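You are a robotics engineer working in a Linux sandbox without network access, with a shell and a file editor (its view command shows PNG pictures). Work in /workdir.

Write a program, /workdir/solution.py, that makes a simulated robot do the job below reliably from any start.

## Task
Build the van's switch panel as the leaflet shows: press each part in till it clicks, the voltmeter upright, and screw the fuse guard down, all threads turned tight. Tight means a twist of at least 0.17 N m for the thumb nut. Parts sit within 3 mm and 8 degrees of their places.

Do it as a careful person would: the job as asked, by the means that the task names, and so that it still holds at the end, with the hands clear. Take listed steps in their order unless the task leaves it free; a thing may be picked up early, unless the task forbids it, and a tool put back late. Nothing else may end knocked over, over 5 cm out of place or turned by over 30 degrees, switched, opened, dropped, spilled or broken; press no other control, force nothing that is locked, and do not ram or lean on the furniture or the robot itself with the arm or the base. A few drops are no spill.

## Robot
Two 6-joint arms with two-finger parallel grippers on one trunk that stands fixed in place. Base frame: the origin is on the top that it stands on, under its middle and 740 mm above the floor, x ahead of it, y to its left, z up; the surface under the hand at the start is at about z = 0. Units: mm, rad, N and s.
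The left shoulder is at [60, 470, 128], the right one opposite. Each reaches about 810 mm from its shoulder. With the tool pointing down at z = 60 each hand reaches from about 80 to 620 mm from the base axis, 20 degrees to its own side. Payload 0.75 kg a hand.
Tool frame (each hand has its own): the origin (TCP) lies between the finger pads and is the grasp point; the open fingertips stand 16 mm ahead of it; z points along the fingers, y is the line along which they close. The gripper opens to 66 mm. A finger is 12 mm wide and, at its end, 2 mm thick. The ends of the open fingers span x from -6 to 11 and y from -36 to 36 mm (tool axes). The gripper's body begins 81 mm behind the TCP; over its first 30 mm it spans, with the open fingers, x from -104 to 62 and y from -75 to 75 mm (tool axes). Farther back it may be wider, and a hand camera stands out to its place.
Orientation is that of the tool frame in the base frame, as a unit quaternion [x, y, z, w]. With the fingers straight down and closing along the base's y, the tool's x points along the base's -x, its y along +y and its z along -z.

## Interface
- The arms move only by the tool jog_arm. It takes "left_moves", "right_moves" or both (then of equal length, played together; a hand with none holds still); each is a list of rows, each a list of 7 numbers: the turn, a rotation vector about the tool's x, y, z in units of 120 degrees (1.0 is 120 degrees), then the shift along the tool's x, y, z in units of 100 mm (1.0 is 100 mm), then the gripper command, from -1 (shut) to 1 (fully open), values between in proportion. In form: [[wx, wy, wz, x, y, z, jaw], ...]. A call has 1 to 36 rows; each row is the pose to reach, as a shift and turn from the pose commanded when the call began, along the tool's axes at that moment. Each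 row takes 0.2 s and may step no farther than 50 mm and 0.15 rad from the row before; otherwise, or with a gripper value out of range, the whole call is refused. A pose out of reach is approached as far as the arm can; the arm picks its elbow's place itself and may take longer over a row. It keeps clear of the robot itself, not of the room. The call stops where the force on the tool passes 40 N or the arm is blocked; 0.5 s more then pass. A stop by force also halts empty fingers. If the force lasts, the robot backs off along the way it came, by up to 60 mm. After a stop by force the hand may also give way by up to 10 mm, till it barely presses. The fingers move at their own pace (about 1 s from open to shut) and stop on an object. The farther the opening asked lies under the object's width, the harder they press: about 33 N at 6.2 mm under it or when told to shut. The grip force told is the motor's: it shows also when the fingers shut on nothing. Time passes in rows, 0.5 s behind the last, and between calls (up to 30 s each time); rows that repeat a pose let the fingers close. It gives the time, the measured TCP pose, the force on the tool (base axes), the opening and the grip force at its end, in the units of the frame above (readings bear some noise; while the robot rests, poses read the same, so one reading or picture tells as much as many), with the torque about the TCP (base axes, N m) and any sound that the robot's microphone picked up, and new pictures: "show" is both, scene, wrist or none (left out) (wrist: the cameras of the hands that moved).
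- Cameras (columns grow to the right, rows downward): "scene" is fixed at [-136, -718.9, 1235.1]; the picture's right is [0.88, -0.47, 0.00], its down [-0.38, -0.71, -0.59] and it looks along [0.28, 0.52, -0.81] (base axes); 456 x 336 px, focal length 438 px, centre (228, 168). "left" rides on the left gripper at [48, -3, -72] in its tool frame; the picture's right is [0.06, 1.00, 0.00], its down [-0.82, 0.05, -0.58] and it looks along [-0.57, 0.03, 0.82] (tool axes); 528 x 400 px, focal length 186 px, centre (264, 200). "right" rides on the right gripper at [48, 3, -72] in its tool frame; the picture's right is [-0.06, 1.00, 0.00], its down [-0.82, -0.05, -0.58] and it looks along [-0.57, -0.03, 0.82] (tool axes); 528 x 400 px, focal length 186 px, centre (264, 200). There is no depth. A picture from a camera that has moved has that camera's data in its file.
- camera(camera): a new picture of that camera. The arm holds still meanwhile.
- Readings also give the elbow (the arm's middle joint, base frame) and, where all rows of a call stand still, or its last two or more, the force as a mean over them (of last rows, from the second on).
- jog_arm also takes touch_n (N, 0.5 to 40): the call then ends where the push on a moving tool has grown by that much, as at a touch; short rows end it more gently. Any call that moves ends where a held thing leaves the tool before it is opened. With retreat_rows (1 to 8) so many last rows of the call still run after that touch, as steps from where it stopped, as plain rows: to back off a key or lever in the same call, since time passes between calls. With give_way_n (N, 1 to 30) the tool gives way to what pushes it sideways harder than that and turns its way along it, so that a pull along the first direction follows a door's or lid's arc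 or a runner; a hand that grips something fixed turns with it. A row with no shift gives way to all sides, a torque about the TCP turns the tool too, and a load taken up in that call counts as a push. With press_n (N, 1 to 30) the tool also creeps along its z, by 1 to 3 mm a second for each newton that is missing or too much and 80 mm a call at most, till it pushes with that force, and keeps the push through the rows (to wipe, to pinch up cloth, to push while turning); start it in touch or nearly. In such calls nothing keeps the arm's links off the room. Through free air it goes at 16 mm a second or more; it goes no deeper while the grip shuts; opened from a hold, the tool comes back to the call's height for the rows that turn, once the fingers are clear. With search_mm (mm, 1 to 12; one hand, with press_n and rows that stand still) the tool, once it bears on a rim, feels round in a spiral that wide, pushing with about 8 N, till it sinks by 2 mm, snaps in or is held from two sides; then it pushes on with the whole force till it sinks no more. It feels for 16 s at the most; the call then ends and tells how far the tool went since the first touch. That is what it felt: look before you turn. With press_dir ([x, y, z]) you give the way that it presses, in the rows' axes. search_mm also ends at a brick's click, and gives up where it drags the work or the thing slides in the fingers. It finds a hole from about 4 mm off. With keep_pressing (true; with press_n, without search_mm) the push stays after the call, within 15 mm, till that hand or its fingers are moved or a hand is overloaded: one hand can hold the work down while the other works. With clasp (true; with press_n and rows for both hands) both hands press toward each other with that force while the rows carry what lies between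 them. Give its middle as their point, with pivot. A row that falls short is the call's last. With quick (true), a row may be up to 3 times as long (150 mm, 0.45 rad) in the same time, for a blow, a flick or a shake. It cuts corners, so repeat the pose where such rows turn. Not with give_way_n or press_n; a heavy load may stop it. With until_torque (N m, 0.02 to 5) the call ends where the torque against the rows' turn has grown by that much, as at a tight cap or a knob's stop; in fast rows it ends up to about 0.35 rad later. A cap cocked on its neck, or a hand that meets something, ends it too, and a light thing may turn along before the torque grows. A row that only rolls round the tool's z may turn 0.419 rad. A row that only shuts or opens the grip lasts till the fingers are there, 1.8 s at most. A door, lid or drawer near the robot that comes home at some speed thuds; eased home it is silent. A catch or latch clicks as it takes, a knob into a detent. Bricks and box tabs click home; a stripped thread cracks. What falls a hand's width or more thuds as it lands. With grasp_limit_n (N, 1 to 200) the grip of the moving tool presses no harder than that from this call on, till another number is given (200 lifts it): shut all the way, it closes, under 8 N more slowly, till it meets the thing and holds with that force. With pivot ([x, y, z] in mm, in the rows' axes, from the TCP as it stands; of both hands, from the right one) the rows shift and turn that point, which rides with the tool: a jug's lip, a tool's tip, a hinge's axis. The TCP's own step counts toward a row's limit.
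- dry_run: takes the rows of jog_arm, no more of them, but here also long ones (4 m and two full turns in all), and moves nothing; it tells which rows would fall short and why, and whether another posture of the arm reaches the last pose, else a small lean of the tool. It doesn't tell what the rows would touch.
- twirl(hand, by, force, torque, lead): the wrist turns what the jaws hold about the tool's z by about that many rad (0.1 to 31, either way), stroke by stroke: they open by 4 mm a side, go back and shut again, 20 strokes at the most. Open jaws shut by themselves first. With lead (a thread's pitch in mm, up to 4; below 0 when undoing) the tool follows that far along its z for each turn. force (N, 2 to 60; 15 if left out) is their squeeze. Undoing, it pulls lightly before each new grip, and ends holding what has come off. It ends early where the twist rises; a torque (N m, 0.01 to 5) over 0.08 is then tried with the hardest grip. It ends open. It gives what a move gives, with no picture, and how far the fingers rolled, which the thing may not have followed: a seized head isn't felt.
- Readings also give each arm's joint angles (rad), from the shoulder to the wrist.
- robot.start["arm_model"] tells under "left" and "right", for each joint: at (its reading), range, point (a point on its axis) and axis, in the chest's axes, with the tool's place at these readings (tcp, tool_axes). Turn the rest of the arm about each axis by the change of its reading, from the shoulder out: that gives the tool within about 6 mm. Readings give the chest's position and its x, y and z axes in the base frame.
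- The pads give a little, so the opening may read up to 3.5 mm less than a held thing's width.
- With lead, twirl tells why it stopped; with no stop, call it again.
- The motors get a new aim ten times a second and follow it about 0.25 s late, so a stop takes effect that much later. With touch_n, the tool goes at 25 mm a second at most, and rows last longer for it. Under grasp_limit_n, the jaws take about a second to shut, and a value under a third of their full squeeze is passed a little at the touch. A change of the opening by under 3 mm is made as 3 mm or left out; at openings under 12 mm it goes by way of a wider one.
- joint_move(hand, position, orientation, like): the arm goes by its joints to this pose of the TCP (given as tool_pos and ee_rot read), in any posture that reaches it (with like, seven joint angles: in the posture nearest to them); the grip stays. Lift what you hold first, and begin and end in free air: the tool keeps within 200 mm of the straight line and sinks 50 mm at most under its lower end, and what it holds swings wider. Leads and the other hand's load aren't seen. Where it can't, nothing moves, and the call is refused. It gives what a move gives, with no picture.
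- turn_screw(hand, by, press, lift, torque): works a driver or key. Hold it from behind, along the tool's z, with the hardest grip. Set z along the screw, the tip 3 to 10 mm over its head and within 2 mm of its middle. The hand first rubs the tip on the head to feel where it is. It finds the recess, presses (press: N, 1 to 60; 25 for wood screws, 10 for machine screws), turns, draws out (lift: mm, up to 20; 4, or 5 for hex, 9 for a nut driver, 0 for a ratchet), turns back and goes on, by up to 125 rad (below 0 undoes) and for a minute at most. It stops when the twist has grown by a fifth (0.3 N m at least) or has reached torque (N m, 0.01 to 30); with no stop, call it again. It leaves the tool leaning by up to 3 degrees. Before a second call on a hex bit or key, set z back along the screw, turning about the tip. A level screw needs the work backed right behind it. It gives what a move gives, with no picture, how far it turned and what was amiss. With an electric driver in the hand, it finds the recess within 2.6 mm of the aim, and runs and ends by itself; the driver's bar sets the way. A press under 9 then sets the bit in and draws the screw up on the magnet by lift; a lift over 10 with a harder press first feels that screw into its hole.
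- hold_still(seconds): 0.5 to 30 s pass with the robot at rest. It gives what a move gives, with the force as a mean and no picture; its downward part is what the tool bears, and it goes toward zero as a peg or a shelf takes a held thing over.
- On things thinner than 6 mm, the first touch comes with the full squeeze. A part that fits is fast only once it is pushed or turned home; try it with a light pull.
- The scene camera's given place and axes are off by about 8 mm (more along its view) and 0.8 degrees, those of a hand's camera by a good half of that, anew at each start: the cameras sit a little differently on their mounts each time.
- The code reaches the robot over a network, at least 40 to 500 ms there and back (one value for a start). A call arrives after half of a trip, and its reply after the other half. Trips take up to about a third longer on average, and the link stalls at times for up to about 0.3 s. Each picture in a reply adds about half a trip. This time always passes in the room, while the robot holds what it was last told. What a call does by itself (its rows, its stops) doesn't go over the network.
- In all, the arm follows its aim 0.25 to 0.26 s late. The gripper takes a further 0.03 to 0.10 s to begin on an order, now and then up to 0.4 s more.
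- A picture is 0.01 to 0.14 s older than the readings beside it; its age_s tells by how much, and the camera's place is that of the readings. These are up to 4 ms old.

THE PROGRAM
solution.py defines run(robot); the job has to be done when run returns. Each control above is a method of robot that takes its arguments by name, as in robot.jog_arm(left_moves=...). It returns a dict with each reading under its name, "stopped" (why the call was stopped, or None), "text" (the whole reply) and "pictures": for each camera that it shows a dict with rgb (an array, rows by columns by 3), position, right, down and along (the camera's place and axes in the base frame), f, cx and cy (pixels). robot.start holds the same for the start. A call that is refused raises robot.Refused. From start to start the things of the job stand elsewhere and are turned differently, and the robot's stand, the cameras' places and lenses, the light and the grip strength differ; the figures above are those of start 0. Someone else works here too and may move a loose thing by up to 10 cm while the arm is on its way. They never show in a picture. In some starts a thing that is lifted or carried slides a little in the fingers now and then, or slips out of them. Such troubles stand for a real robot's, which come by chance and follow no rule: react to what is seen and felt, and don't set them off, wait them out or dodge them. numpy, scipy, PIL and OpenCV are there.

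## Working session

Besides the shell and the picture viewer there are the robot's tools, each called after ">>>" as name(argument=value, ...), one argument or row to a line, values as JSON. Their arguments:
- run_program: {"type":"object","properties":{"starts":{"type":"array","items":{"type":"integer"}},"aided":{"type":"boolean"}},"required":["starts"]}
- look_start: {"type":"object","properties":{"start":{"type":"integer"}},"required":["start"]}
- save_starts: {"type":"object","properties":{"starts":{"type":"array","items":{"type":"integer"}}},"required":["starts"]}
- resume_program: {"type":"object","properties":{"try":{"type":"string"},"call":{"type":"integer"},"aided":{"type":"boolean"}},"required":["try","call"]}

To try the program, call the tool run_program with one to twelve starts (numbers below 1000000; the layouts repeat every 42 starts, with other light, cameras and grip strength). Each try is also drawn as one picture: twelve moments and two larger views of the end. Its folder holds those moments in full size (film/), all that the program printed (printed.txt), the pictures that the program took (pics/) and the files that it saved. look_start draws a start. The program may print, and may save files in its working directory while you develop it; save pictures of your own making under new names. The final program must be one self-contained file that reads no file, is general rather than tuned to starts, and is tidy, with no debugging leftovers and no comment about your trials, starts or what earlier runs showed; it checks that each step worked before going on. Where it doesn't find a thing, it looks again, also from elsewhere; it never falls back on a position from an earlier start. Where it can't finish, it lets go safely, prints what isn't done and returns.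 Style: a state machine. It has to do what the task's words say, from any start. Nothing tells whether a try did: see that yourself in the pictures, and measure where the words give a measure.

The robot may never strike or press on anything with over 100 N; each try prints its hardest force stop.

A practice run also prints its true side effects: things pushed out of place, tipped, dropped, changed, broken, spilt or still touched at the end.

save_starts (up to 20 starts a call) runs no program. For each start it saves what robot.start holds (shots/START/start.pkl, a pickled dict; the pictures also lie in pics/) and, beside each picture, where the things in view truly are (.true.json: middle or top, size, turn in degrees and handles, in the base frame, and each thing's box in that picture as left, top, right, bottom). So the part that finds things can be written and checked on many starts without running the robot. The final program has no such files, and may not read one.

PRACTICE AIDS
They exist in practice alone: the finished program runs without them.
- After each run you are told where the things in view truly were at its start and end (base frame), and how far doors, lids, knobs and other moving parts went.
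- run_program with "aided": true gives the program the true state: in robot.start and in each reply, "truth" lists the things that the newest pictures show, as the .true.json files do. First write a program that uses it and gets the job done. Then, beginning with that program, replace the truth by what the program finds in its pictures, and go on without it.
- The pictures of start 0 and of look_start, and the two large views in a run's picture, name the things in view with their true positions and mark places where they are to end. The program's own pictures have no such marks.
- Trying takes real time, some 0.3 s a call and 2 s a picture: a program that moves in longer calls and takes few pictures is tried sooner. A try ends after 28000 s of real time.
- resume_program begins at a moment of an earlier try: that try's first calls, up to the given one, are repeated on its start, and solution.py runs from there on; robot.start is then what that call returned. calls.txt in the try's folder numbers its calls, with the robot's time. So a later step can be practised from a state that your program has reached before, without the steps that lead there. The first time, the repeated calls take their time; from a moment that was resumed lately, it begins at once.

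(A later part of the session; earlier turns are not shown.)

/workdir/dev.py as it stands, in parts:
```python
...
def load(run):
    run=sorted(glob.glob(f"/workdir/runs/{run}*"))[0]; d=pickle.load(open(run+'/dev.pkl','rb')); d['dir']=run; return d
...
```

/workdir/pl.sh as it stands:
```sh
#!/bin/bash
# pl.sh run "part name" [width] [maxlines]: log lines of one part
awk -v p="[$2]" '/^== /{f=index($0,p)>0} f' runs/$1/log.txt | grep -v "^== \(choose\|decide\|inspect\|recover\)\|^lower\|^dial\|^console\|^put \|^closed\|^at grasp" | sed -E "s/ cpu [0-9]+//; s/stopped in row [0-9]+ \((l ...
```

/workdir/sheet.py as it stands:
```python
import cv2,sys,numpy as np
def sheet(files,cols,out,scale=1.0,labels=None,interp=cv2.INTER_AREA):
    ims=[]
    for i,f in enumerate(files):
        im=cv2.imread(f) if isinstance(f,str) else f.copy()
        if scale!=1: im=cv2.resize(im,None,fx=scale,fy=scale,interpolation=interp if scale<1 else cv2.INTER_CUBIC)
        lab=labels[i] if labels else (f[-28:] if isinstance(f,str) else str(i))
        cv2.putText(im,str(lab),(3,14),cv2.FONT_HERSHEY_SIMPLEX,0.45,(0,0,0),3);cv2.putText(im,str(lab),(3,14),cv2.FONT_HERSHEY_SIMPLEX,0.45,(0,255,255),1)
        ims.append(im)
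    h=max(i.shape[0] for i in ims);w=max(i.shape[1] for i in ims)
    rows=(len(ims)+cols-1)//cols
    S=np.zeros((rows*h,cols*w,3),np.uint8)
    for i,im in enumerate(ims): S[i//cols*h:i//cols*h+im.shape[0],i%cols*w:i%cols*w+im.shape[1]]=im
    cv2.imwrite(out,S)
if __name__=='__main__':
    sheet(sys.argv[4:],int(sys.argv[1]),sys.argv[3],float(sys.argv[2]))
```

View /workdir/view/a.png

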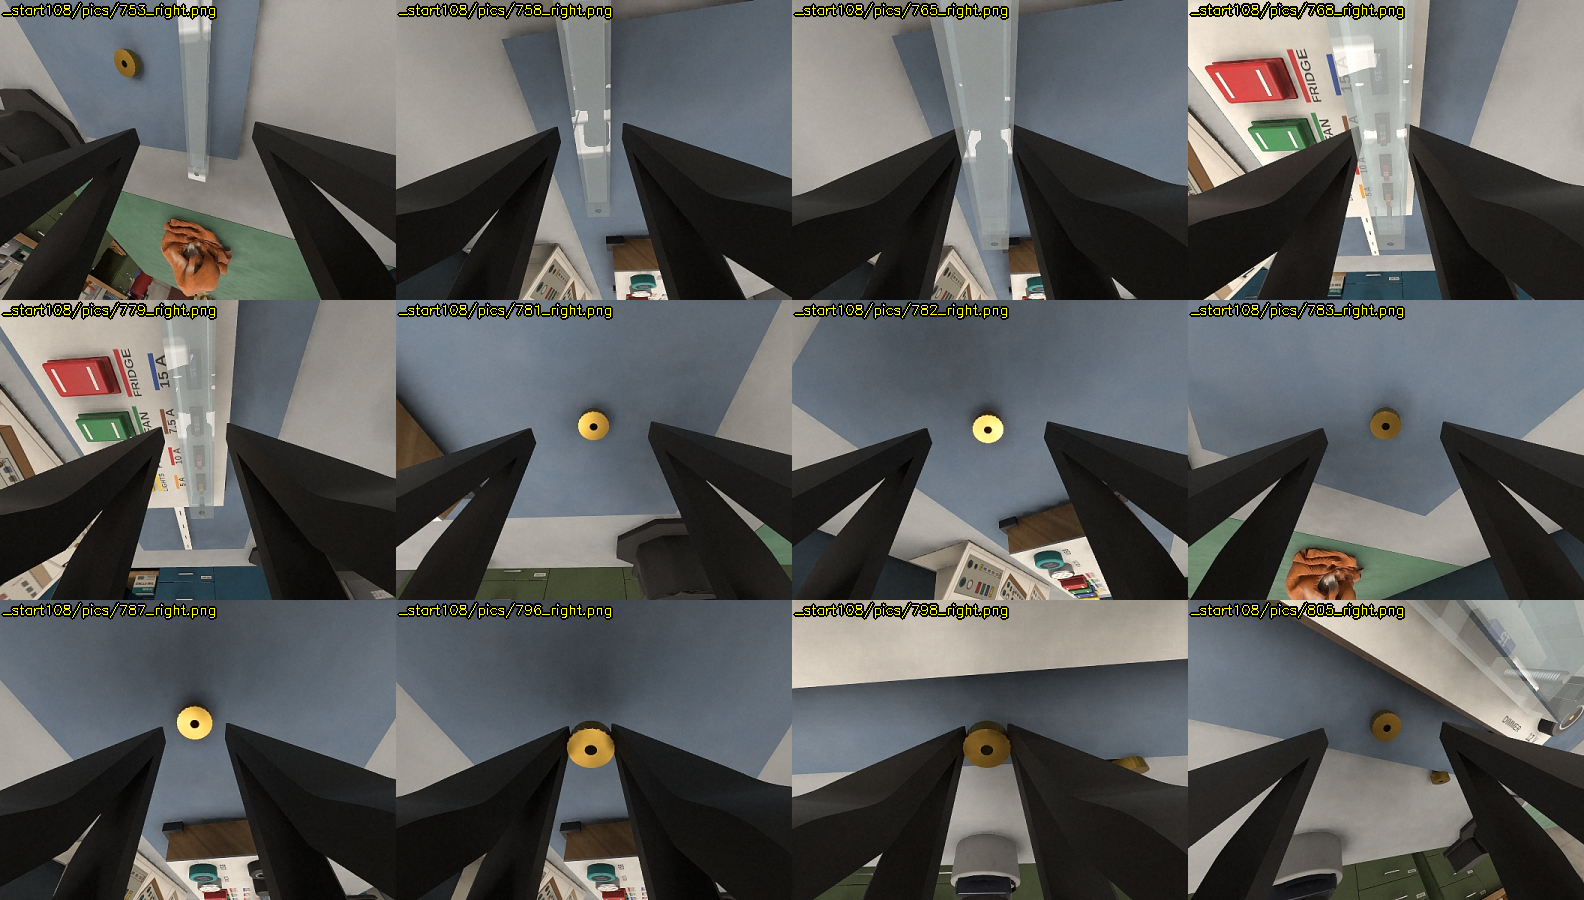

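```bash
cd /workdir && P=runs/042_start108/pics; python3 sheet.py 3 1.0 view/a.png $P/768_right.png $P/779_right.png $P/805_right.png $P/806_right.png $P/808_right.png $P/813_left.png $P/825_left.png $P/830_left.png runs/042_start108/film/10_1892s.png
```

```text
(no output)
```

View /workdir/view/a.png

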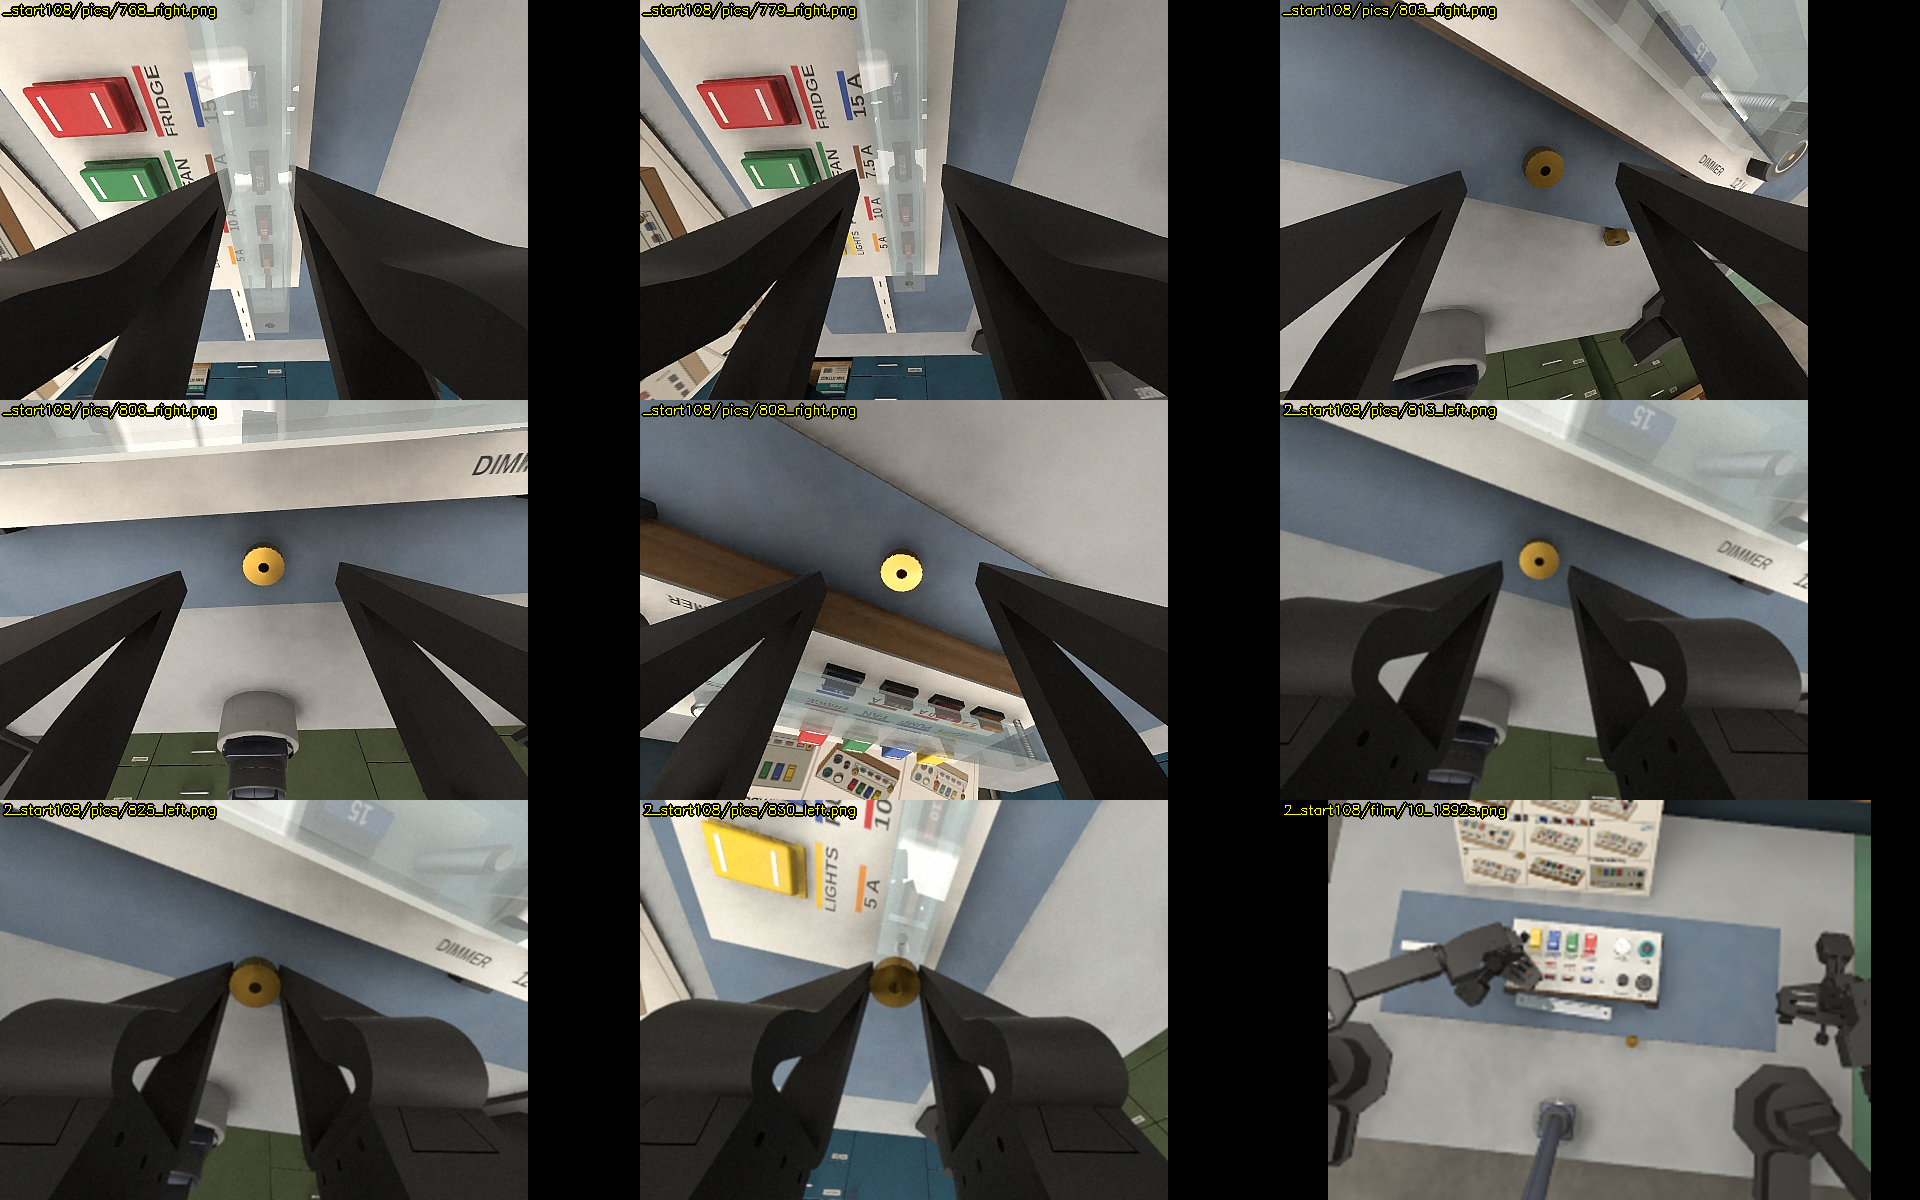

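```bash
cd /workdir && for p in 768 779; do cut -c1-140 runs/042_start108/pics/${p}_right.json; echo; done; for r in 041_start102 041_start93 029_start46; do ./pl.sh $r guard 170 22 | grep -v "^==\|^plan\|^decide"; echo; done
```

```text
{"position": [289.7, -50.1, 174.2], "right": [-0.9878, 0.1422, 0.0627], "down": [0.152, 0.799, 0.5819], "along": [0.0327, 0.5843, -0.8109], 

{"position": [290.7, -49.1, 188.6], "right": [-0.9883, 0.1399, 0.0602], "down": [0.1487, 0.8012, 0.5797], "along": [0.0329, 0.5818, -0.8127]

close v181 q 0.41 [60.5 -417.4 17.2] [0.0 0.2 -0.1] 1 truth [62. -417. 18.] yaw -86.0 tilt 0
pre v184 q 0.63 [60. -417. 17.1] [-0.4 0.3 -0.1] truth [62. -417. 18.] yaw -86.0 tilt 0
hand v185 q 0.39 [59. -417.2 47.9] [0.0 -0. -0.0 -0.0 -0. -0.0] 24.8 truth [61. -417. 49.] yaw -87.0 tilt 0
hand v186 q 0.48 [-45.5 48.4 93.4] [0. -0. -0. 0. -0.0 0.] 24.8 truth [-46. 48. 93.] yaw -90.0 tilt 1
seat v187 q 0.40 [-45.6 49.2 62.] [0.0 -0. 0. -0.2 -0.4 -0.0] truth [-46. 49. 62.] yaw -90.0 tilt 0

close v150 q 0.63 [114.9 -383.9 17.7] [-0.1 -0.4 0.2] 0 truth [116. -383. 18.] yaw 106.0 tilt 0
pre v153 q 0.75 [114.6 -383.8 17.5] [-0.2 0.1 -0.1] truth [116. -383. 18.] yaw 106.0 tilt 0
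hand v154 q 0.65 [114.1 -384. 47.5] [-0. -0. 0. 0.0 0.0 0.0] 25.0 truth [116. -384. 48.] yaw 106.0 tilt 0
hand v155 q 0.50 [-45.6 50. 89.1] [-0. 0.0 -0. -0.0 -0.1 -3.9] 25.0 truth [-46. 49. 89.] yaw 90.0 tilt 4
seat v156 q 0.63 [-46.1 49.2 61.] [0. -0.0 0. -0.3 0.1 -0.9] truth [-46. 49. 62.] yaw 90.0 tilt 0

close v180 q 0.68 [63.9 -311. 17.5] [0.3 -0.1 0.2] 0 truth [65. -310. 18.] yaw -88.0 tilt 0
pre v183 q 0.65 [63.6 -311.7 18.] [-0.3 -0.6 -0.0] truth [65. -310. 18.] yaw -88.0 tilt 0
hand v184 q 0.59 [64.8 -311.6 48.2] [0. -0. -0. -0.0 0.1 -0.1] 25.0 truth [67. -309. 49.] yaw -88.0 tilt 0
hand v185 q 0.49 [-47.3 48.4 90.1] [-0. -0. 0. -0.1 -0.0 -0.1] 25.0 truth [-48. 50. 89.] yaw -90.0 tilt 1
seat v186 q 0.27 [-45. 49. 62.8] [0.0 -0. 0. -0.5 -0.9 0.8] truth [-45. 50. 62.] yaw -90.0 tilt 0
close v187 q 0.14 [-45.4 48.9 61.4] [-0.4 0.4 -2.6] 0 truth [-45. 50. 62.] yaw -90.0 tilt 0
found guard 0.51 [129.5 95.2 12.6] 2
SETBACK it is not where it was seen
close v190 q -0.92 [128.8 108. 24.3] [-0.8 12.8 11.6] 0 truth [-45. 50. 62.] yaw -90.0 tilt 0
SETBACK it is not where it was seen
lost: ['guard']
found guard 0.37 [124.9 73.6 18.2] 4
lost: []
```

```bash
cd /workdir && cat src/f_arm.py
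```

```text
# ----------------------------------------------------------------------------------------------
# One arm: calibration and motion
# ----------------------------------------------------------------------------------------------

ROW_TURN, ROW_SHIFT, ROWS_PER_CALL = np.radians(120), 100.0, 36
FRICTION_LAG = np.radians([0.27, 0.11, 0.47, 0.15, 0.10, 0.34])
LOAD_LAG = np.radians([0.0, 0.07, 0.0, 0.0, 0.0, 0.0])
SAG = np.radians([0.0, 0.143, 0.14, 0.8, 0.6, 0.0])
STIFFNESS = np.array([150, 210, 215, 45, 58, 15])
CONSOLE_AHEAD, CROSSING_HEIGHT, PARK = 340.0, 52.0, (-110, 400, 230)
STROKE = 5.5
ERROR_SPREAD = np.r_[np.radians([8, 0.7, 0.7, 3, 2]), np.radians([0.6, 0.6, 4]), 5, 5, 5, 200, 200, 5]
SIGHT_NOISE = np.diag(np.r_[np.radians([0.07] * 3), 0.2, 0.2, 0.2] ** 2)


def read_pose(reply, name):
    return pose(Rotation.from_quat(reply[name + "_ee_rot"]).as_matrix(), reply[name + "_tool_pos"])


class Arm:
    """Turns poses in the bench frame into the robot's rows, and its readings back into poses."""

    def __init__(self, robot, name, sounds):
        self.robot, self.name, self.sounds = robot, name, sounds
        self.side = 1 if name == "left" else -1
        self.linkage = Linkage(name, robot.start)
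        picture = robot.start["pictures"][name]
        camera = pose(np.array([picture["right"], picture["down"], picture["along"]]).T, picture["position"])
        self.given_mount = nudge(difference(read_pose(robot.start, name), camera))
        self.offsets = np.zeros(6)
        self.mount_error = np.zeros(6)
        self.base = np.array([-CONSOLE_AHEAD, 0, 0])
        self.sightings = []
        self.jaw = 1.0
        self.trim = np.zeros(6)
        self.load = np.zeros((0, 4))
        self.take_readings(robot.start)
        self.aim = self.joints - self.sag(self.joints)

    # -- what the arm knows of itself

    def take_readings(self, reply):
        self.reply = reply
        self.joints = self.linkage.sharpened(np.delete(reply[self.name + "_joint angles"], 2), read_pose(reply, self.name))
        self.opening = reply[self.name + "_opening"]
        self.force, self.moment = np.array(reply[self.name + "_ft_force"]), np.array(reply[self.name + "_moment"])
        self.listen(reply)

    def tool_at(self, q):
        return shift(*self.base) @ self.linkage.tool(q + self.offsets)

    @property
    def tool(self):
        return self.tool_at(self.joints)

    @property
    def tips(self):
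        return carry(self.tool, (PAD_MIDDLE, 0, FINGERTIP))

    @property
    def twist(self):
        """The torque that resists a roll of the hand."""
        return float(-self.moment @ self.tool[:3, 2])

    def mount(self):
        return self.given_mount @ nudge(self.mount_error)

    def posture(self, tool, opening=FULL_OPENING):
        """The joint angles for a tool pose, with the wrist bent the usual way; None if out of range."""
        for q in self.linkage.solutions(shift(*-self.base) @ tool)[:1]:
            q = wrap(q - self.offsets)
            if self.linkage.room(q) > 0.06 and q[4] > 0.25 and not self.linkage.too_near_foot(q, opening):
                return q
        return None

    def parked(self):
        return self.posture(shift(*np.multiply(PARK, (1, self.side, 1))) @ DOWN)

    def posture_near(self, tool, q):
        found = self.linkage.nearest(shift(*-self.base) @ tool, q + self.offsets)
        return None if found is None else found - self.offsets

    def calibrate(self):
        """Fits the joints' offsets, the camera's mount and the arm's place to all sightings."""
        start = np.r_[self.offsets[:5], self.mount_error, self.base]
        expected = np.r_[np.zeros(11), self.base[:2], 0]
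        weights = [np.linalg.inv(np.linalg.cholesky(spread + SIGHT_NOISE)) for _, _, spread in self.sightings]

        def misfit(values):
            self.offsets = np.r_[values[:5], self.offsets[5]]
            self.mount_error, self.base = values[5:11], values[11:]
            mount = self.mount()
            errors = [weight @ difference(camera, self.tool_at(q) @ mount)
                      for (q, camera, _), weight in zip(self.sightings, weights)]
            return np.r_[np.ravel(errors), (values - expected) / ERROR_SPREAD]

        best = least_squares(misfit, start, x_scale=ERROR_SPREAD, loss="soft_l1", f_scale=2.0)
        return float(np.sqrt(np.mean(misfit(best.x) ** 2)))

    def sight(self, view, reach):
        found = sight_marks(view, FACE_MARKS, view.camera, view.free, reach)
        if found is not None:
            self.sightings.append((view.joints, *found))
        return found is not None

    def find_finger_roll(self, views):
        """Sets the last joint's offset so that the fingertips in the pictures lie along the tool's y."""
        blend = copy.copy(views[0])
        blend.rgb = np.mean([view.rgb for view in views], axis=0)
        found = sight_marks(blend, finger_marks(blend.opening), self.mount(), np.ones_like(blend.free), 10)
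        if found is None:
            raise Setback(f"the {self.name} camera does not show the fingers where they belong")
        tips = np.array([(PAD_MIDDLE, side * blend.opening / 2, FINGERTIP) for side in (-1, 1)])
        eye, rays = self.mount()[:3, 3], carry(inverse(found[0]), tips) @ self.mount()[:3, :3].T
        tips = eye + rays * (FINGERTIP - eye[2]) / rays[:, 2:]
        roll = heading(tips[1] - tips[0]) - np.pi / 2
        self.offsets[5] += self.linkage.sense * roll
        self.mount_error = difference(self.given_mount, turn(2, -roll) @ self.mount())

    def pause(self, seconds):
        self.take_readings(self.robot.hold_still(seconds=seconds))

    def listen(self, reply):
        self.sounds += str(reply.get("heard", "")).split()

    def look(self):
        reply = self.robot.camera(camera=self.name)
        self.listen(reply)
        return View(reply["pictures"][self.name], self)

    # -- rows

    def sag(self, q):
        return SAG * self.linkage.weight_torques(q)

    def lag(self, q):
        return FRICTION_LAG + LOAD_LAG * abs(self.linkage.weight_torques(q))

    def aims(self, path):
        """Aims that lead a path by what friction and weight will hold the joints back."""
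        q, aims = self.joints, []
        lead = np.clip(self.aim - self.trim + self.sag(q) - q, -self.lag(q), self.lag(q))
        for target in path:
            lag = self.lag(target)
            lead = np.clip(lead + 40 * (target - q), -lag, lag)
            aims.append(target + lead - self.sag(target) + self.trim)
            q = target
        return aims

    def send(self, aims, look=False, row_turn=0.135, **options):
        """Plays aims as rows, one to a row or more where a row would be too long; gives a picture if asked."""
        queue = []
        for last, aim in itertools.pairwise([self.aim, *aims]):
            step = difference(self.linkage.tool(last), self.linkage.tool(aim))
            count = int(max(length(step[:3]) / row_turn, length(step[3:]) / 45)) + 1
            queue += [last + (aim - last) * (i + 1) / count for i in range(count)]
        while queue:
            now, queue = queue[:ROWS_PER_CALL], queue[ROWS_PER_CALL:]
            start = self.linkage.tool(self.aim)
            steps = [difference(start, self.linkage.tool(aim)) for aim in now]
            rows = [np.r_[step[:3] / ROW_TURN, step[3:] / ROW_SHIFT, self.jaw].round(9).tolist() for step in steps]
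            show = "wrist" if look and not queue else "none"
            self.take_readings(self.robot.jog_arm(**{self.name + "_moves": rows}, show=show, **options))
            self.aim = now[-1]
            #dev dev.short(self)
            if self.reply["stopped"]:
                self.infer_aim()
                if "until_torque" in options:
                    return None
                raise Setback(f"the {self.name} arm was stopped: {self.reply['stopped']}")
            if "out of reach" in self.reply["text"] and abs(self.joints - self.aim).max() > 0.05:
                self.reset_aim()
                raise Setback(f"the {self.name} arm fell short of its aim")
        return View(self.reply["pictures"][self.name], self) if look else None

    def follow(self, path, look=False):
        """Goes through joint postures and comes to rest in the last."""
        aims = self.aims(path)
        return self.send(aims + aims[-1:] * (2 if look else 1), look)

    def swing(self, start, end):
        """The postures on the way by the joints."""
        count = int(np.abs(end - start).max() / 0.1) + 2
        return [start + (end - start) * t for t in (1 - np.cos(np.linspace(0, np.pi, count + 3)[1:])) / 2]

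    def line(self, q, end, step=12.0):
        """The postures on the straight way from a posture to a tool pose; None if there is none."""
        start = self.tool_at(q)
        way = difference(start, end)
        count = int(max(length(way[3:]) / step, length(way[:3]) / 0.1)) + 1
        path = []
        for i in range(count):
            following = self.posture_near(start @ nudge(way * (i + 1) / count), q)
            if following is None or self.linkage.room(following) < 0.03 or np.abs(following - q).max() > 0.35:
                return None
            q = following
            path.append(q)
        return path

    def slack(self, scene, q, opening=None, enough=20.0, laden=True):
        """The least gap between the scene and the forearm, the hand and what it holds."""
        frames = [shift(*self.base) @ frame for frame in self.linkage.frames(q + self.offsets)]
        fingers = finger_pair(self.opening if opening is None else opening)
        forearm = np.array([(x, 0, 0, 50) for x in range(0, 300, 50)])
        groups = (moved(frames[-1], np.vstack([fingers, self.load]) if laden else fingers),
                  moved(frames[-1], BODY_BALLS), moved(frames[2], forearm))
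        return min(scene.slack(group, enough) for group in groups)

    def lowest(self, q):
        """The height of the lowest point of the fingers and of what they hold."""
        return moved(self.tool_at(q), np.vstack([finger_pair(self.opening), self.load]))[:, 2].min()

    def raised(self, q, height):
        """A posture with the hand higher up: straight above, or else by the shoulder alone."""
        above = self.posture_near(shift(0, 0, height) @ self.tool_at(q), q)
        if above is not None and self.linkage.room(above) > 0.03 and above[4] > 0.2:
            return above
        return q - (0, height / 500, 0, 0, 0, 0)

    def travel(self, scene, goal, look=False):
        """Goes to a posture by the joints, with the hand raised and led round as far as the way needs it."""
        ends = [(self.tool_at(q)[:2, 3], self.slack(scene, q) - 2) for q in (self.joints, goal)]

        def room(q):
            """The room that a posture has, and the room that is wanted: less near an end that is cramped."""
            here = self.tool_at(q)[:2, 3]
            return self.slack(scene, q), min(14, *(slack + 0.2 * max(length(here - spot) - 25, 0) for spot, slack in ends))

        ways = []
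        far = length((self.tool_at(goal) - self.tool)[:3, 3]) > 40
        for detour, height in itertools.product(([], [self.parked()]), (0, 40, 80, 130, 200)):
            first, last = (self.raised(q, max(height, far * (CROSSING_HEIGHT - self.lowest(q)))) for q in (self.joints, goal))
            stops = [self.joints, first, *detour, last, goal]
            path = [q for start, end in itertools.pairwise(stops) if np.abs(end - start).max() > 0.01
                    for q in self.swing(start, end)] + [goal]
            slacks, wanted = np.transpose([room(start + (end - start) * t)
                                           for start, end in itertools.pairwise([self.joints] + path) for t in (0.5, 1)])
            if (slacks >= np.minimum(wanted, 3)).all():
                ways.append(((slacks - wanted).min(), path))
            if (slacks >= wanted).all():
                break
        if not ways:
            raise Setback(f"the {self.name} arm finds no free way")
        _, path = max(ways, key=lambda way: way[0])
        self.trim = np.zeros(6)
        return self.follow(path, look)

    def glide(self, end, step=12.0):
        path = self.line(self.joints, end, step)
        if path is None:
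            raise Setback(f"the {self.name} arm cannot go straight there")
        self.follow(path)

    def withdraw(self, way):
        """Moves the hand off by a shift in the bench frame, or else upwards, and sets its aim right."""
        path = self.line(self.joints, shift(*way) @ self.tool, 6)
        self.follow(path or self.swing(self.joints, self.raised(self.joints, length(way))))
        self.reset_aim()

    def miss(self, tool):
        """How far the fingertips are from where a tool pose would have them."""
        tips = [(PAD_MIDDLE, y, z) for y in (-15, 15) for z in (5, 30)]
        return float(np.linalg.norm(carry(tool, tips) - carry(self.tool, tips), axis=1).max())

    def settle(self, tool, within=0.7, tries=4):
        """Corrects the aim, in free air, until the tool has come to a pose that it was sent to."""
        target = self.posture_near(tool, self.joints)
        for _ in range(tries):
            if self.miss(tool) < within:
                break
            self.trim = np.clip(self.trim + 0.8 * (target - self.joints), -0.03, 0.03)
            self.follow([target])

    def relax(self):
        """Aims at where the tool is, so that it neither creeps nor strains against anything."""
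        self.trim = np.zeros(6)
        self.send([self.joints - self.sag(self.joints)])

    def open_to(self, opening):
        """Sets the opening for the rows to come."""
        self.jaw = float(np.clip(2 * opening / FULL_OPENING - 1, -1, 1))

    def set_jaw(self, opening):
        self.open_to(opening)
        self.send([self.aim] * 2)

    def grip(self):
        """Shuts the fingers gently, and then with their whole force."""
        self.open_to(0)
        for limit in (7, 200):
            self.send([self.aim] * 2, grasp_limit_n=limit)

    def reset_aim(self, q=None):
        """Sets the aim in free air, to a posture or to stay put, by the one call that takes an absolute pose."""
        q = self.joints - self.sag(self.joints) if q is None else q
        tool = self.linkage.tool(q)
        self.take_readings(self.robot.joint_move(
            hand=self.name, position=tool[:3, 3].tolist(), like=np.insert(q, 2, 0).tolist(),
            orientation=Rotation.from_matrix(tool[:3, :3]).as_quat().tolist()))
        self.aim, self.trim = q, np.zeros(6)

    # -- in touch with things

    def give(self, q, point, force):
        """How far beyond a posture the soft joints must aim for a point of the hand to push with a force."""
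        points, axes, _ = self.linkage.axes(q + self.offsets)
        return np.cross(axes, point - self.base - points) @ force / 1000 / STIFFNESS

    def lower(self, tool, heights):
        """Lowers the tool through some heights over a pose until it bears; gives the height reached."""
        for wanted in heights:
            self.glide(shift(0, 0, wanted) @ tool, 2.5)
            height = (self.tool - tool)[2, 3]
            #dev log('lower', round(wanted, 1), (self.tool - tool)[:3, 3], self.force)
            if height > wanted + 1.8:
                break
        return height

    def comes_free(self):
        """Pulls lightly upwards; tells whether the hand, with what it holds, follows."""
        start = self.tool
        self.glide(shift(0, 0, 3.5) @ start, 2)
        #dev log('pull', (self.tool - start)[:3, 3], self.force)
        return (self.tool - start)[2, 3] > 2.1

    def push(self, tools, point, down, left=0):
        """Goes through tool poses, one to a row, while a point of the hand pushes down and left with some forces."""
        path = [self.joints]
        for tool in tools:
            path.append(self.posture_near(tool, path[-1]))
            if path[-1] is None:
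                raise Setback(f"the {self.name} arm cannot push there")
        forces = np.transpose(np.broadcast_arrays(np.zeros(len(tools)), left, np.negative(down)))
        self.send([aim + self.give(q, point, force) for aim, q, force in zip(self.aims(path[1:]), path[1:], forces)])

    def roll(self, angle, step=0.4, **options):
        """Rolls the hand about the tool's z by the last joint alone."""
        count = int(abs(angle) / step) + 1
        aims = [self.aim + np.eye(6)[5] * self.linkage.sense * angle * (i + 1) / count for i in range(count)]
        self.send(aims, row_turn=0.41, **options)

    def spare_roll(self, tool):
        """By how much the hand can roll back from a pose, to have a whole stroke ahead of it."""
        return self.linkage.sense * wrap(self.posture_near(tool, self.joints)[5]) + STROKE / 2

    def wrench(self, wanted):
        """Rolls on in small steps until a twist resists the hand; gives the most that did over two steps."""
        twists, most = [0.0], 0.0
        while len(twists) < 13 and most < wanted:
            self.roll(0.05)
            twists.append(self.twist)
            most = max(most, np.mean(twists[-2:]))
        #dev log('wrench', np.round(twists[1:], 2), self.force, self.opening)
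        return most

    def infer_aim(self):
        """Takes the aim from the readings, after a call that has stopped or has moved it by itself."""
        self.aim = self.joints
        if "commanded pose is now the measured one" not in self.reply["text"]:
            #dev log('AIM UNKNOWN', self.reply['stopped'])
            self.aim = self.joints - self.sag(self.joints) - self.give(self.joints, self.tool[:3, 3], self.force)

    def feel_in(self, radius, force):
        """Presses straight down and feels round until what the hand holds has found its way in."""
        lower = self.posture_near(shift(0, 0, -1) @ self.tool, self.joints)
        down = unit(difference(self.linkage.tool(self.joints), self.linkage.tool(lower))[3:])
        rows = {self.name + "_moves": [[0] * 6 + [self.jaw]] * 2}
        self.take_readings(self.robot.jog_arm(**rows, press_n=force, press_dir=down.tolist(), search_mm=radius))
        self.infer_aim()
```

```bash
cd /workdir && cat exp/sub.py; cat > endpics.py <<'EOF'
"""for unaided runs: the last picture before the guard is let go + last scene frame"""
import sys,glob,json,os,numpy as np,cv2
from sheet import sheet
ims=[];names=[]
for r in sorted(glob.glob('runs/'+sys.argv[1]+'*')):
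    P=sorted(glob.glob(r+'/pics/*.json'),key=lambda f:int(os.path.basename(f).split('_')[0]))
    f=sorted(glob.glob(r+'/film/*.png'))[-1]; im=cv2.imread(f); h,w=im.shape[:2]
    ims.append(cv2.resize(im[int(.2*h):int(.62*h),int(.25*w):int(.72*w)],None,fx=1.5,fy=1.5,interpolation=cv2.INTER_CUBIC)); names.append(r[5:])
sheet(ims,4,'view/a.png',1,names)
EOF
python3 endpics.py 042
```

```text
import os
START=int(os.getcwd().split('start')[-1])
class Exp(Job):
    def screw(self):
        arm,part=self.arm,self.part
        h=self.lower(); self.check_grip(self.look())
        if START%2:
            arm.feel_in(3,6); dev.reply(arm,difference(self.goal,self.held_place())); log(arm.reply['text'][:300]); self.check_grip(self.look())
        for by in (3,6,31,31,31):
            arm.twirl(by,force=15,torque=TIGHT,lead=1.0)
            dev.reply(arm,(self.held_place()-self.goal)[:3,3],arm.reply[arm.name+'_moment']); log(arm.reply['text'][:400]); self.look(); log(dev.truth(part,part.seat))
            if arm.reply['stopped']: break
        self.let_go(); self.look(); log(dev.truth(part,part.seat))
        return self.done
    def choose(self):
        if not getattr(self,'cut',0):
            self.cut=1
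            keep=('fuse',) if START in FUSES else ('guard','nut')
            for p in self.bench.parts:
                if p.kind not in keep: p.done=True
        return Job.choose(self)
FUSES=(3,4,5,7)
def run(robot):
    robot=dev.Rec(robot); job=Exp(robot); dev.G['_g']['Exp']=Exp
    dev.STATE['stop']=lambda j,n: (dev.STATE.get('t') or 0)>1100
    try: job.run(job.calibrate)
    finally: dev.save()
```

View /workdir/view/a.png

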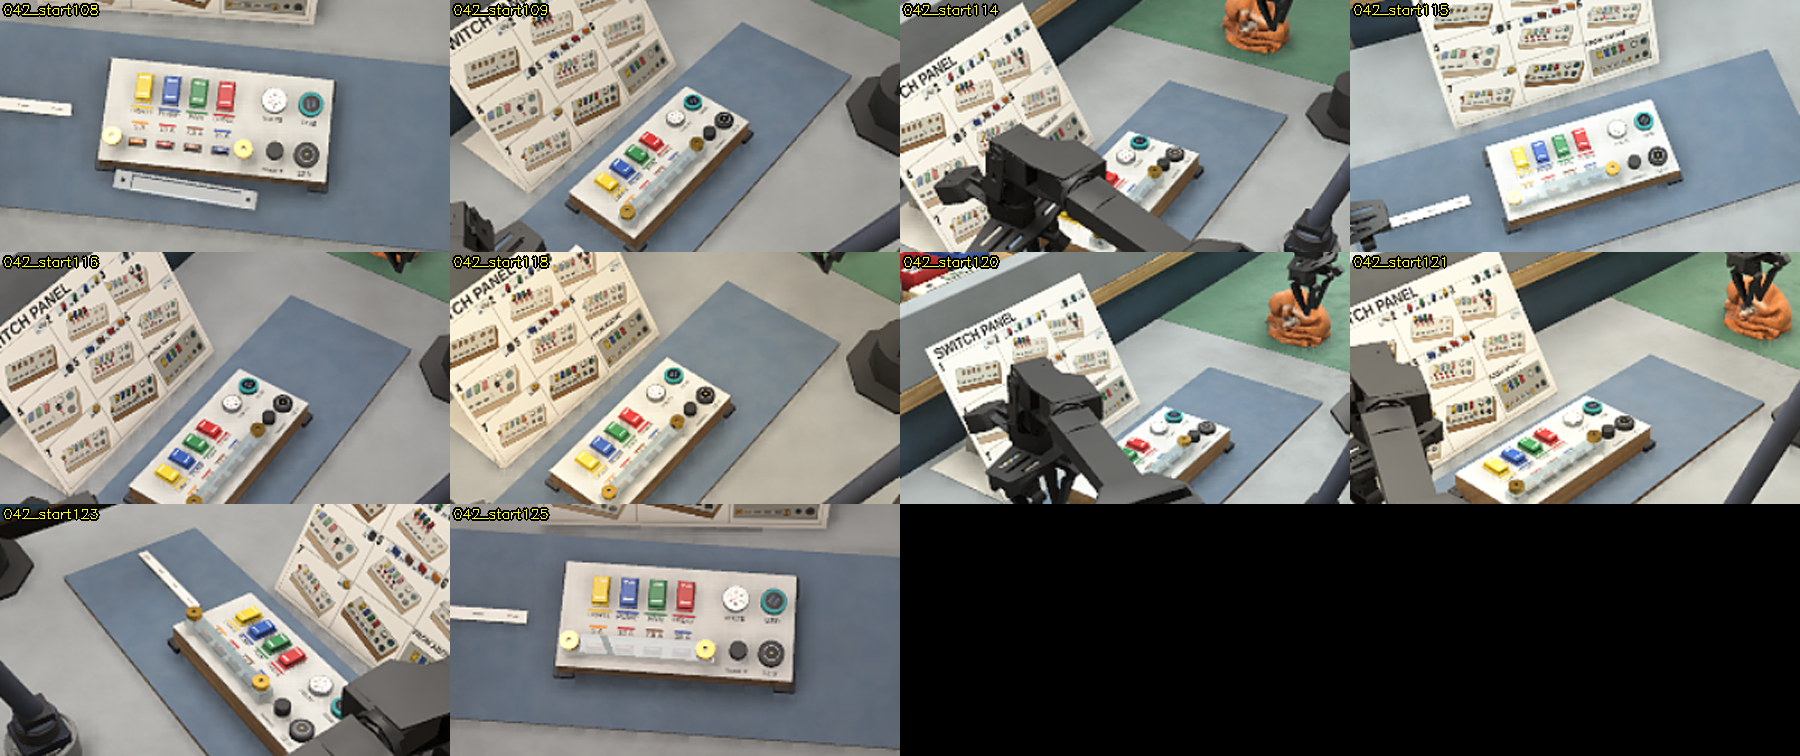

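```bash
cd /workdir && cat > fusepics.py <<'EOF'
"""for unaided runs: the hand pictures in which all four fuses stand, before/after the guard goes on"""
import sys,glob,json,os,numpy as np,cv2
from sheet import sheet
ims=[];names=[]
for r in sorted(glob.glob('runs/'+sys.argv[1]+'*')):
    P=sorted(glob.glob(r+'/pics/*.json'),key=lambda f:int(os.path.basename(f).split('_')[0])); J=[json.load(open(f)) for f in P]
    ok=[i for i,j in enumerate(J) if abs(j['position'][0]-294)<22 and 150<j['position'][2]<200 and abs(j['along'][1])>.45 and abs(j['along'][0])<.15 and abs(j['position'][1])<200]
    pairs=[i for i in ok if i+1 in ok and abs(J[i]['position'][1]-J[i+1]['position'][1])<12 and -8<J[i+1]['position'][2]-J[i]['position'][2]<18]
    i=(pairs or ok)[-1]+bool(pairs); im=cv2.imread(P[i][:-4]+'png')[20:340,150:380]
    ims.append(cv2.resize(im,None,fx=1.5,fy=1.5,interpolation=cv2.INTER_CUBIC)); names.append(r[9:]+' '+os.path.basename(P[i])[:-5])
sheet(ims,5,'view/a.png',1,names)
EOF
python3 fusepics.py 042
```

```text
(no output)
```

View /workdir/view/a.png

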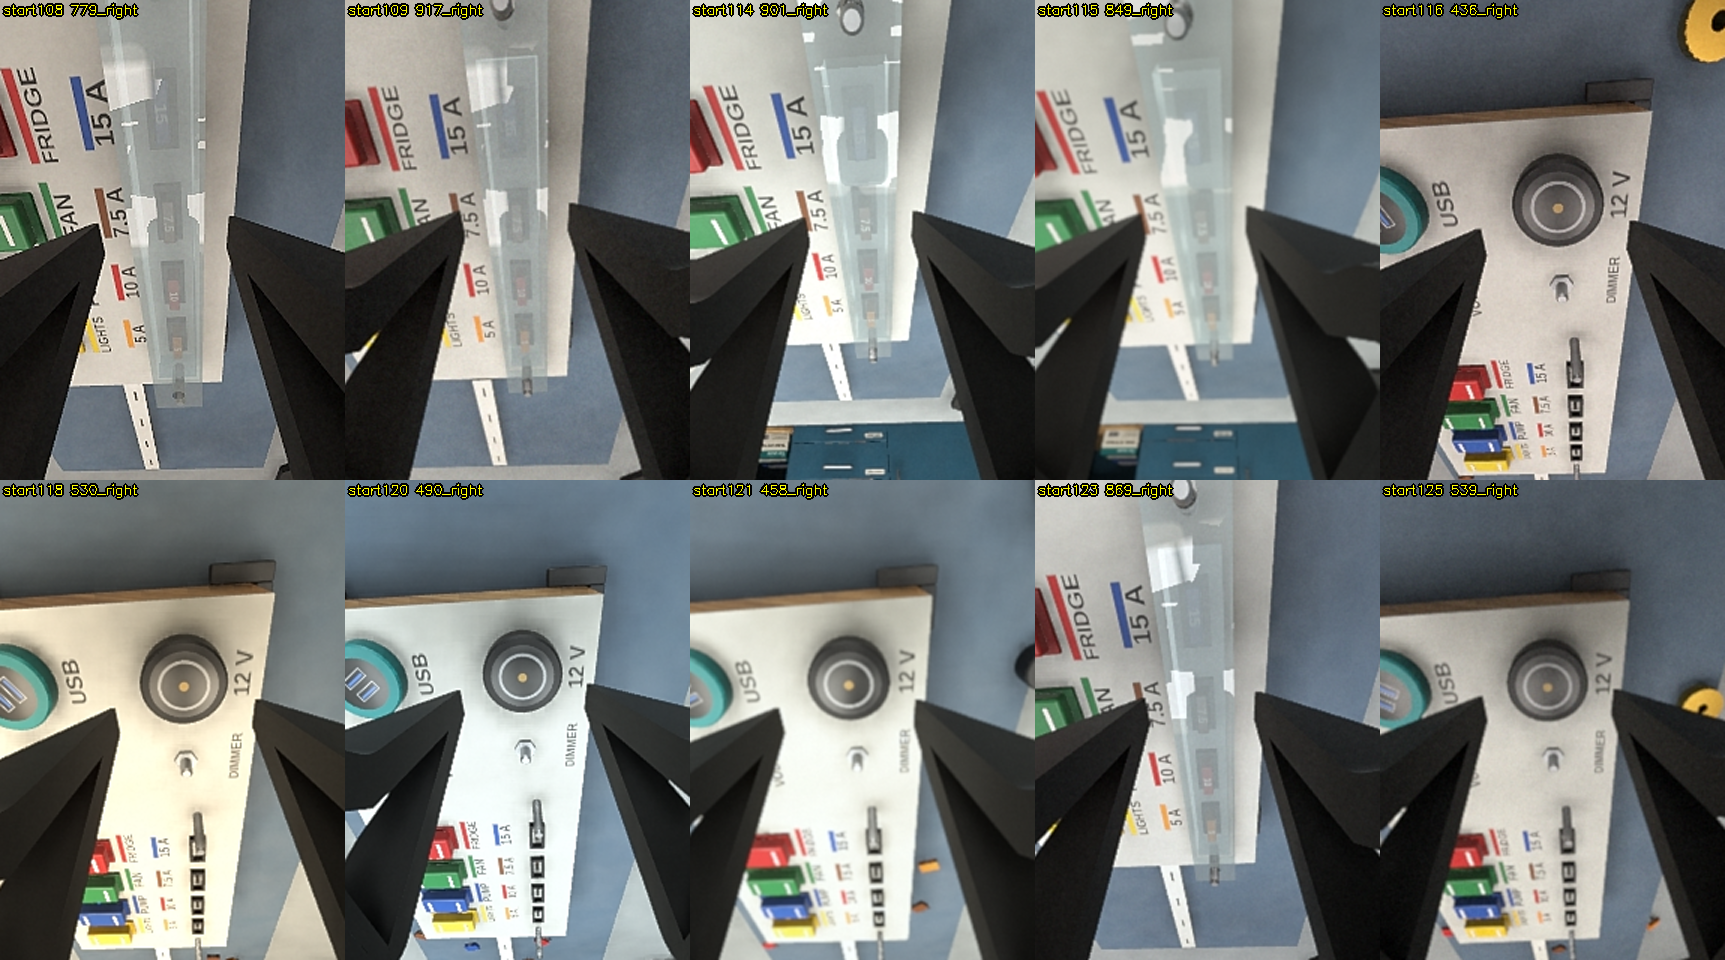

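```bash
cd /workdir && cat > fusepics.py <<'EOF'
"""for unaided runs: the hand picture taken when the guard has been let go"""
import sys,glob,json,os,numpy as np,cv2
from sheet import sheet
ims=[];names=[]
for r in [r for a in sys.argv[1:] for r in sorted(glob.glob('runs/'+a+'*'))]:
    P=sorted(glob.glob(r+'/pics/*.json'),key=lambda f:int(os.path.basename(f).split('_')[0])); J=[json.load(open(f)) for f in P]
    ok=[i for i,j in enumerate(J) if abs(j['position'][0]-294)<60 and 130<j['position'][2]<200 and abs(j['along'][1])>.45 and abs(j['right'][0])>.85 and abs(j['position'][1])<200 and i>.75*len(J)]
    pairs=[i for i in ok if i+1 in ok and abs(J[i]['position'][1]-J[i+1]['position'][1])<12 and -8<J[i+1]['position'][2]-J[i]['position'][2]<18]
    i=(pairs or ok or [-1])[-1]+bool(pairs); im=cv2.imread(P[i][:-4]+'png')[0:320,150:380]
    ims.append(cv2.resize(im,None,fx=1.5,fy=1.5,interpolation=cv2.INTER_CUBIC)); names.append(r[9:]+' '+os.path.basename(P[i])[:-5])
sheet(ims,5,'view/a.png',1,names)
EOF
python3 fusepics.py 042_start116 042_start118 042_start120 042_start121 042_start125
```

```text
(no output)
```

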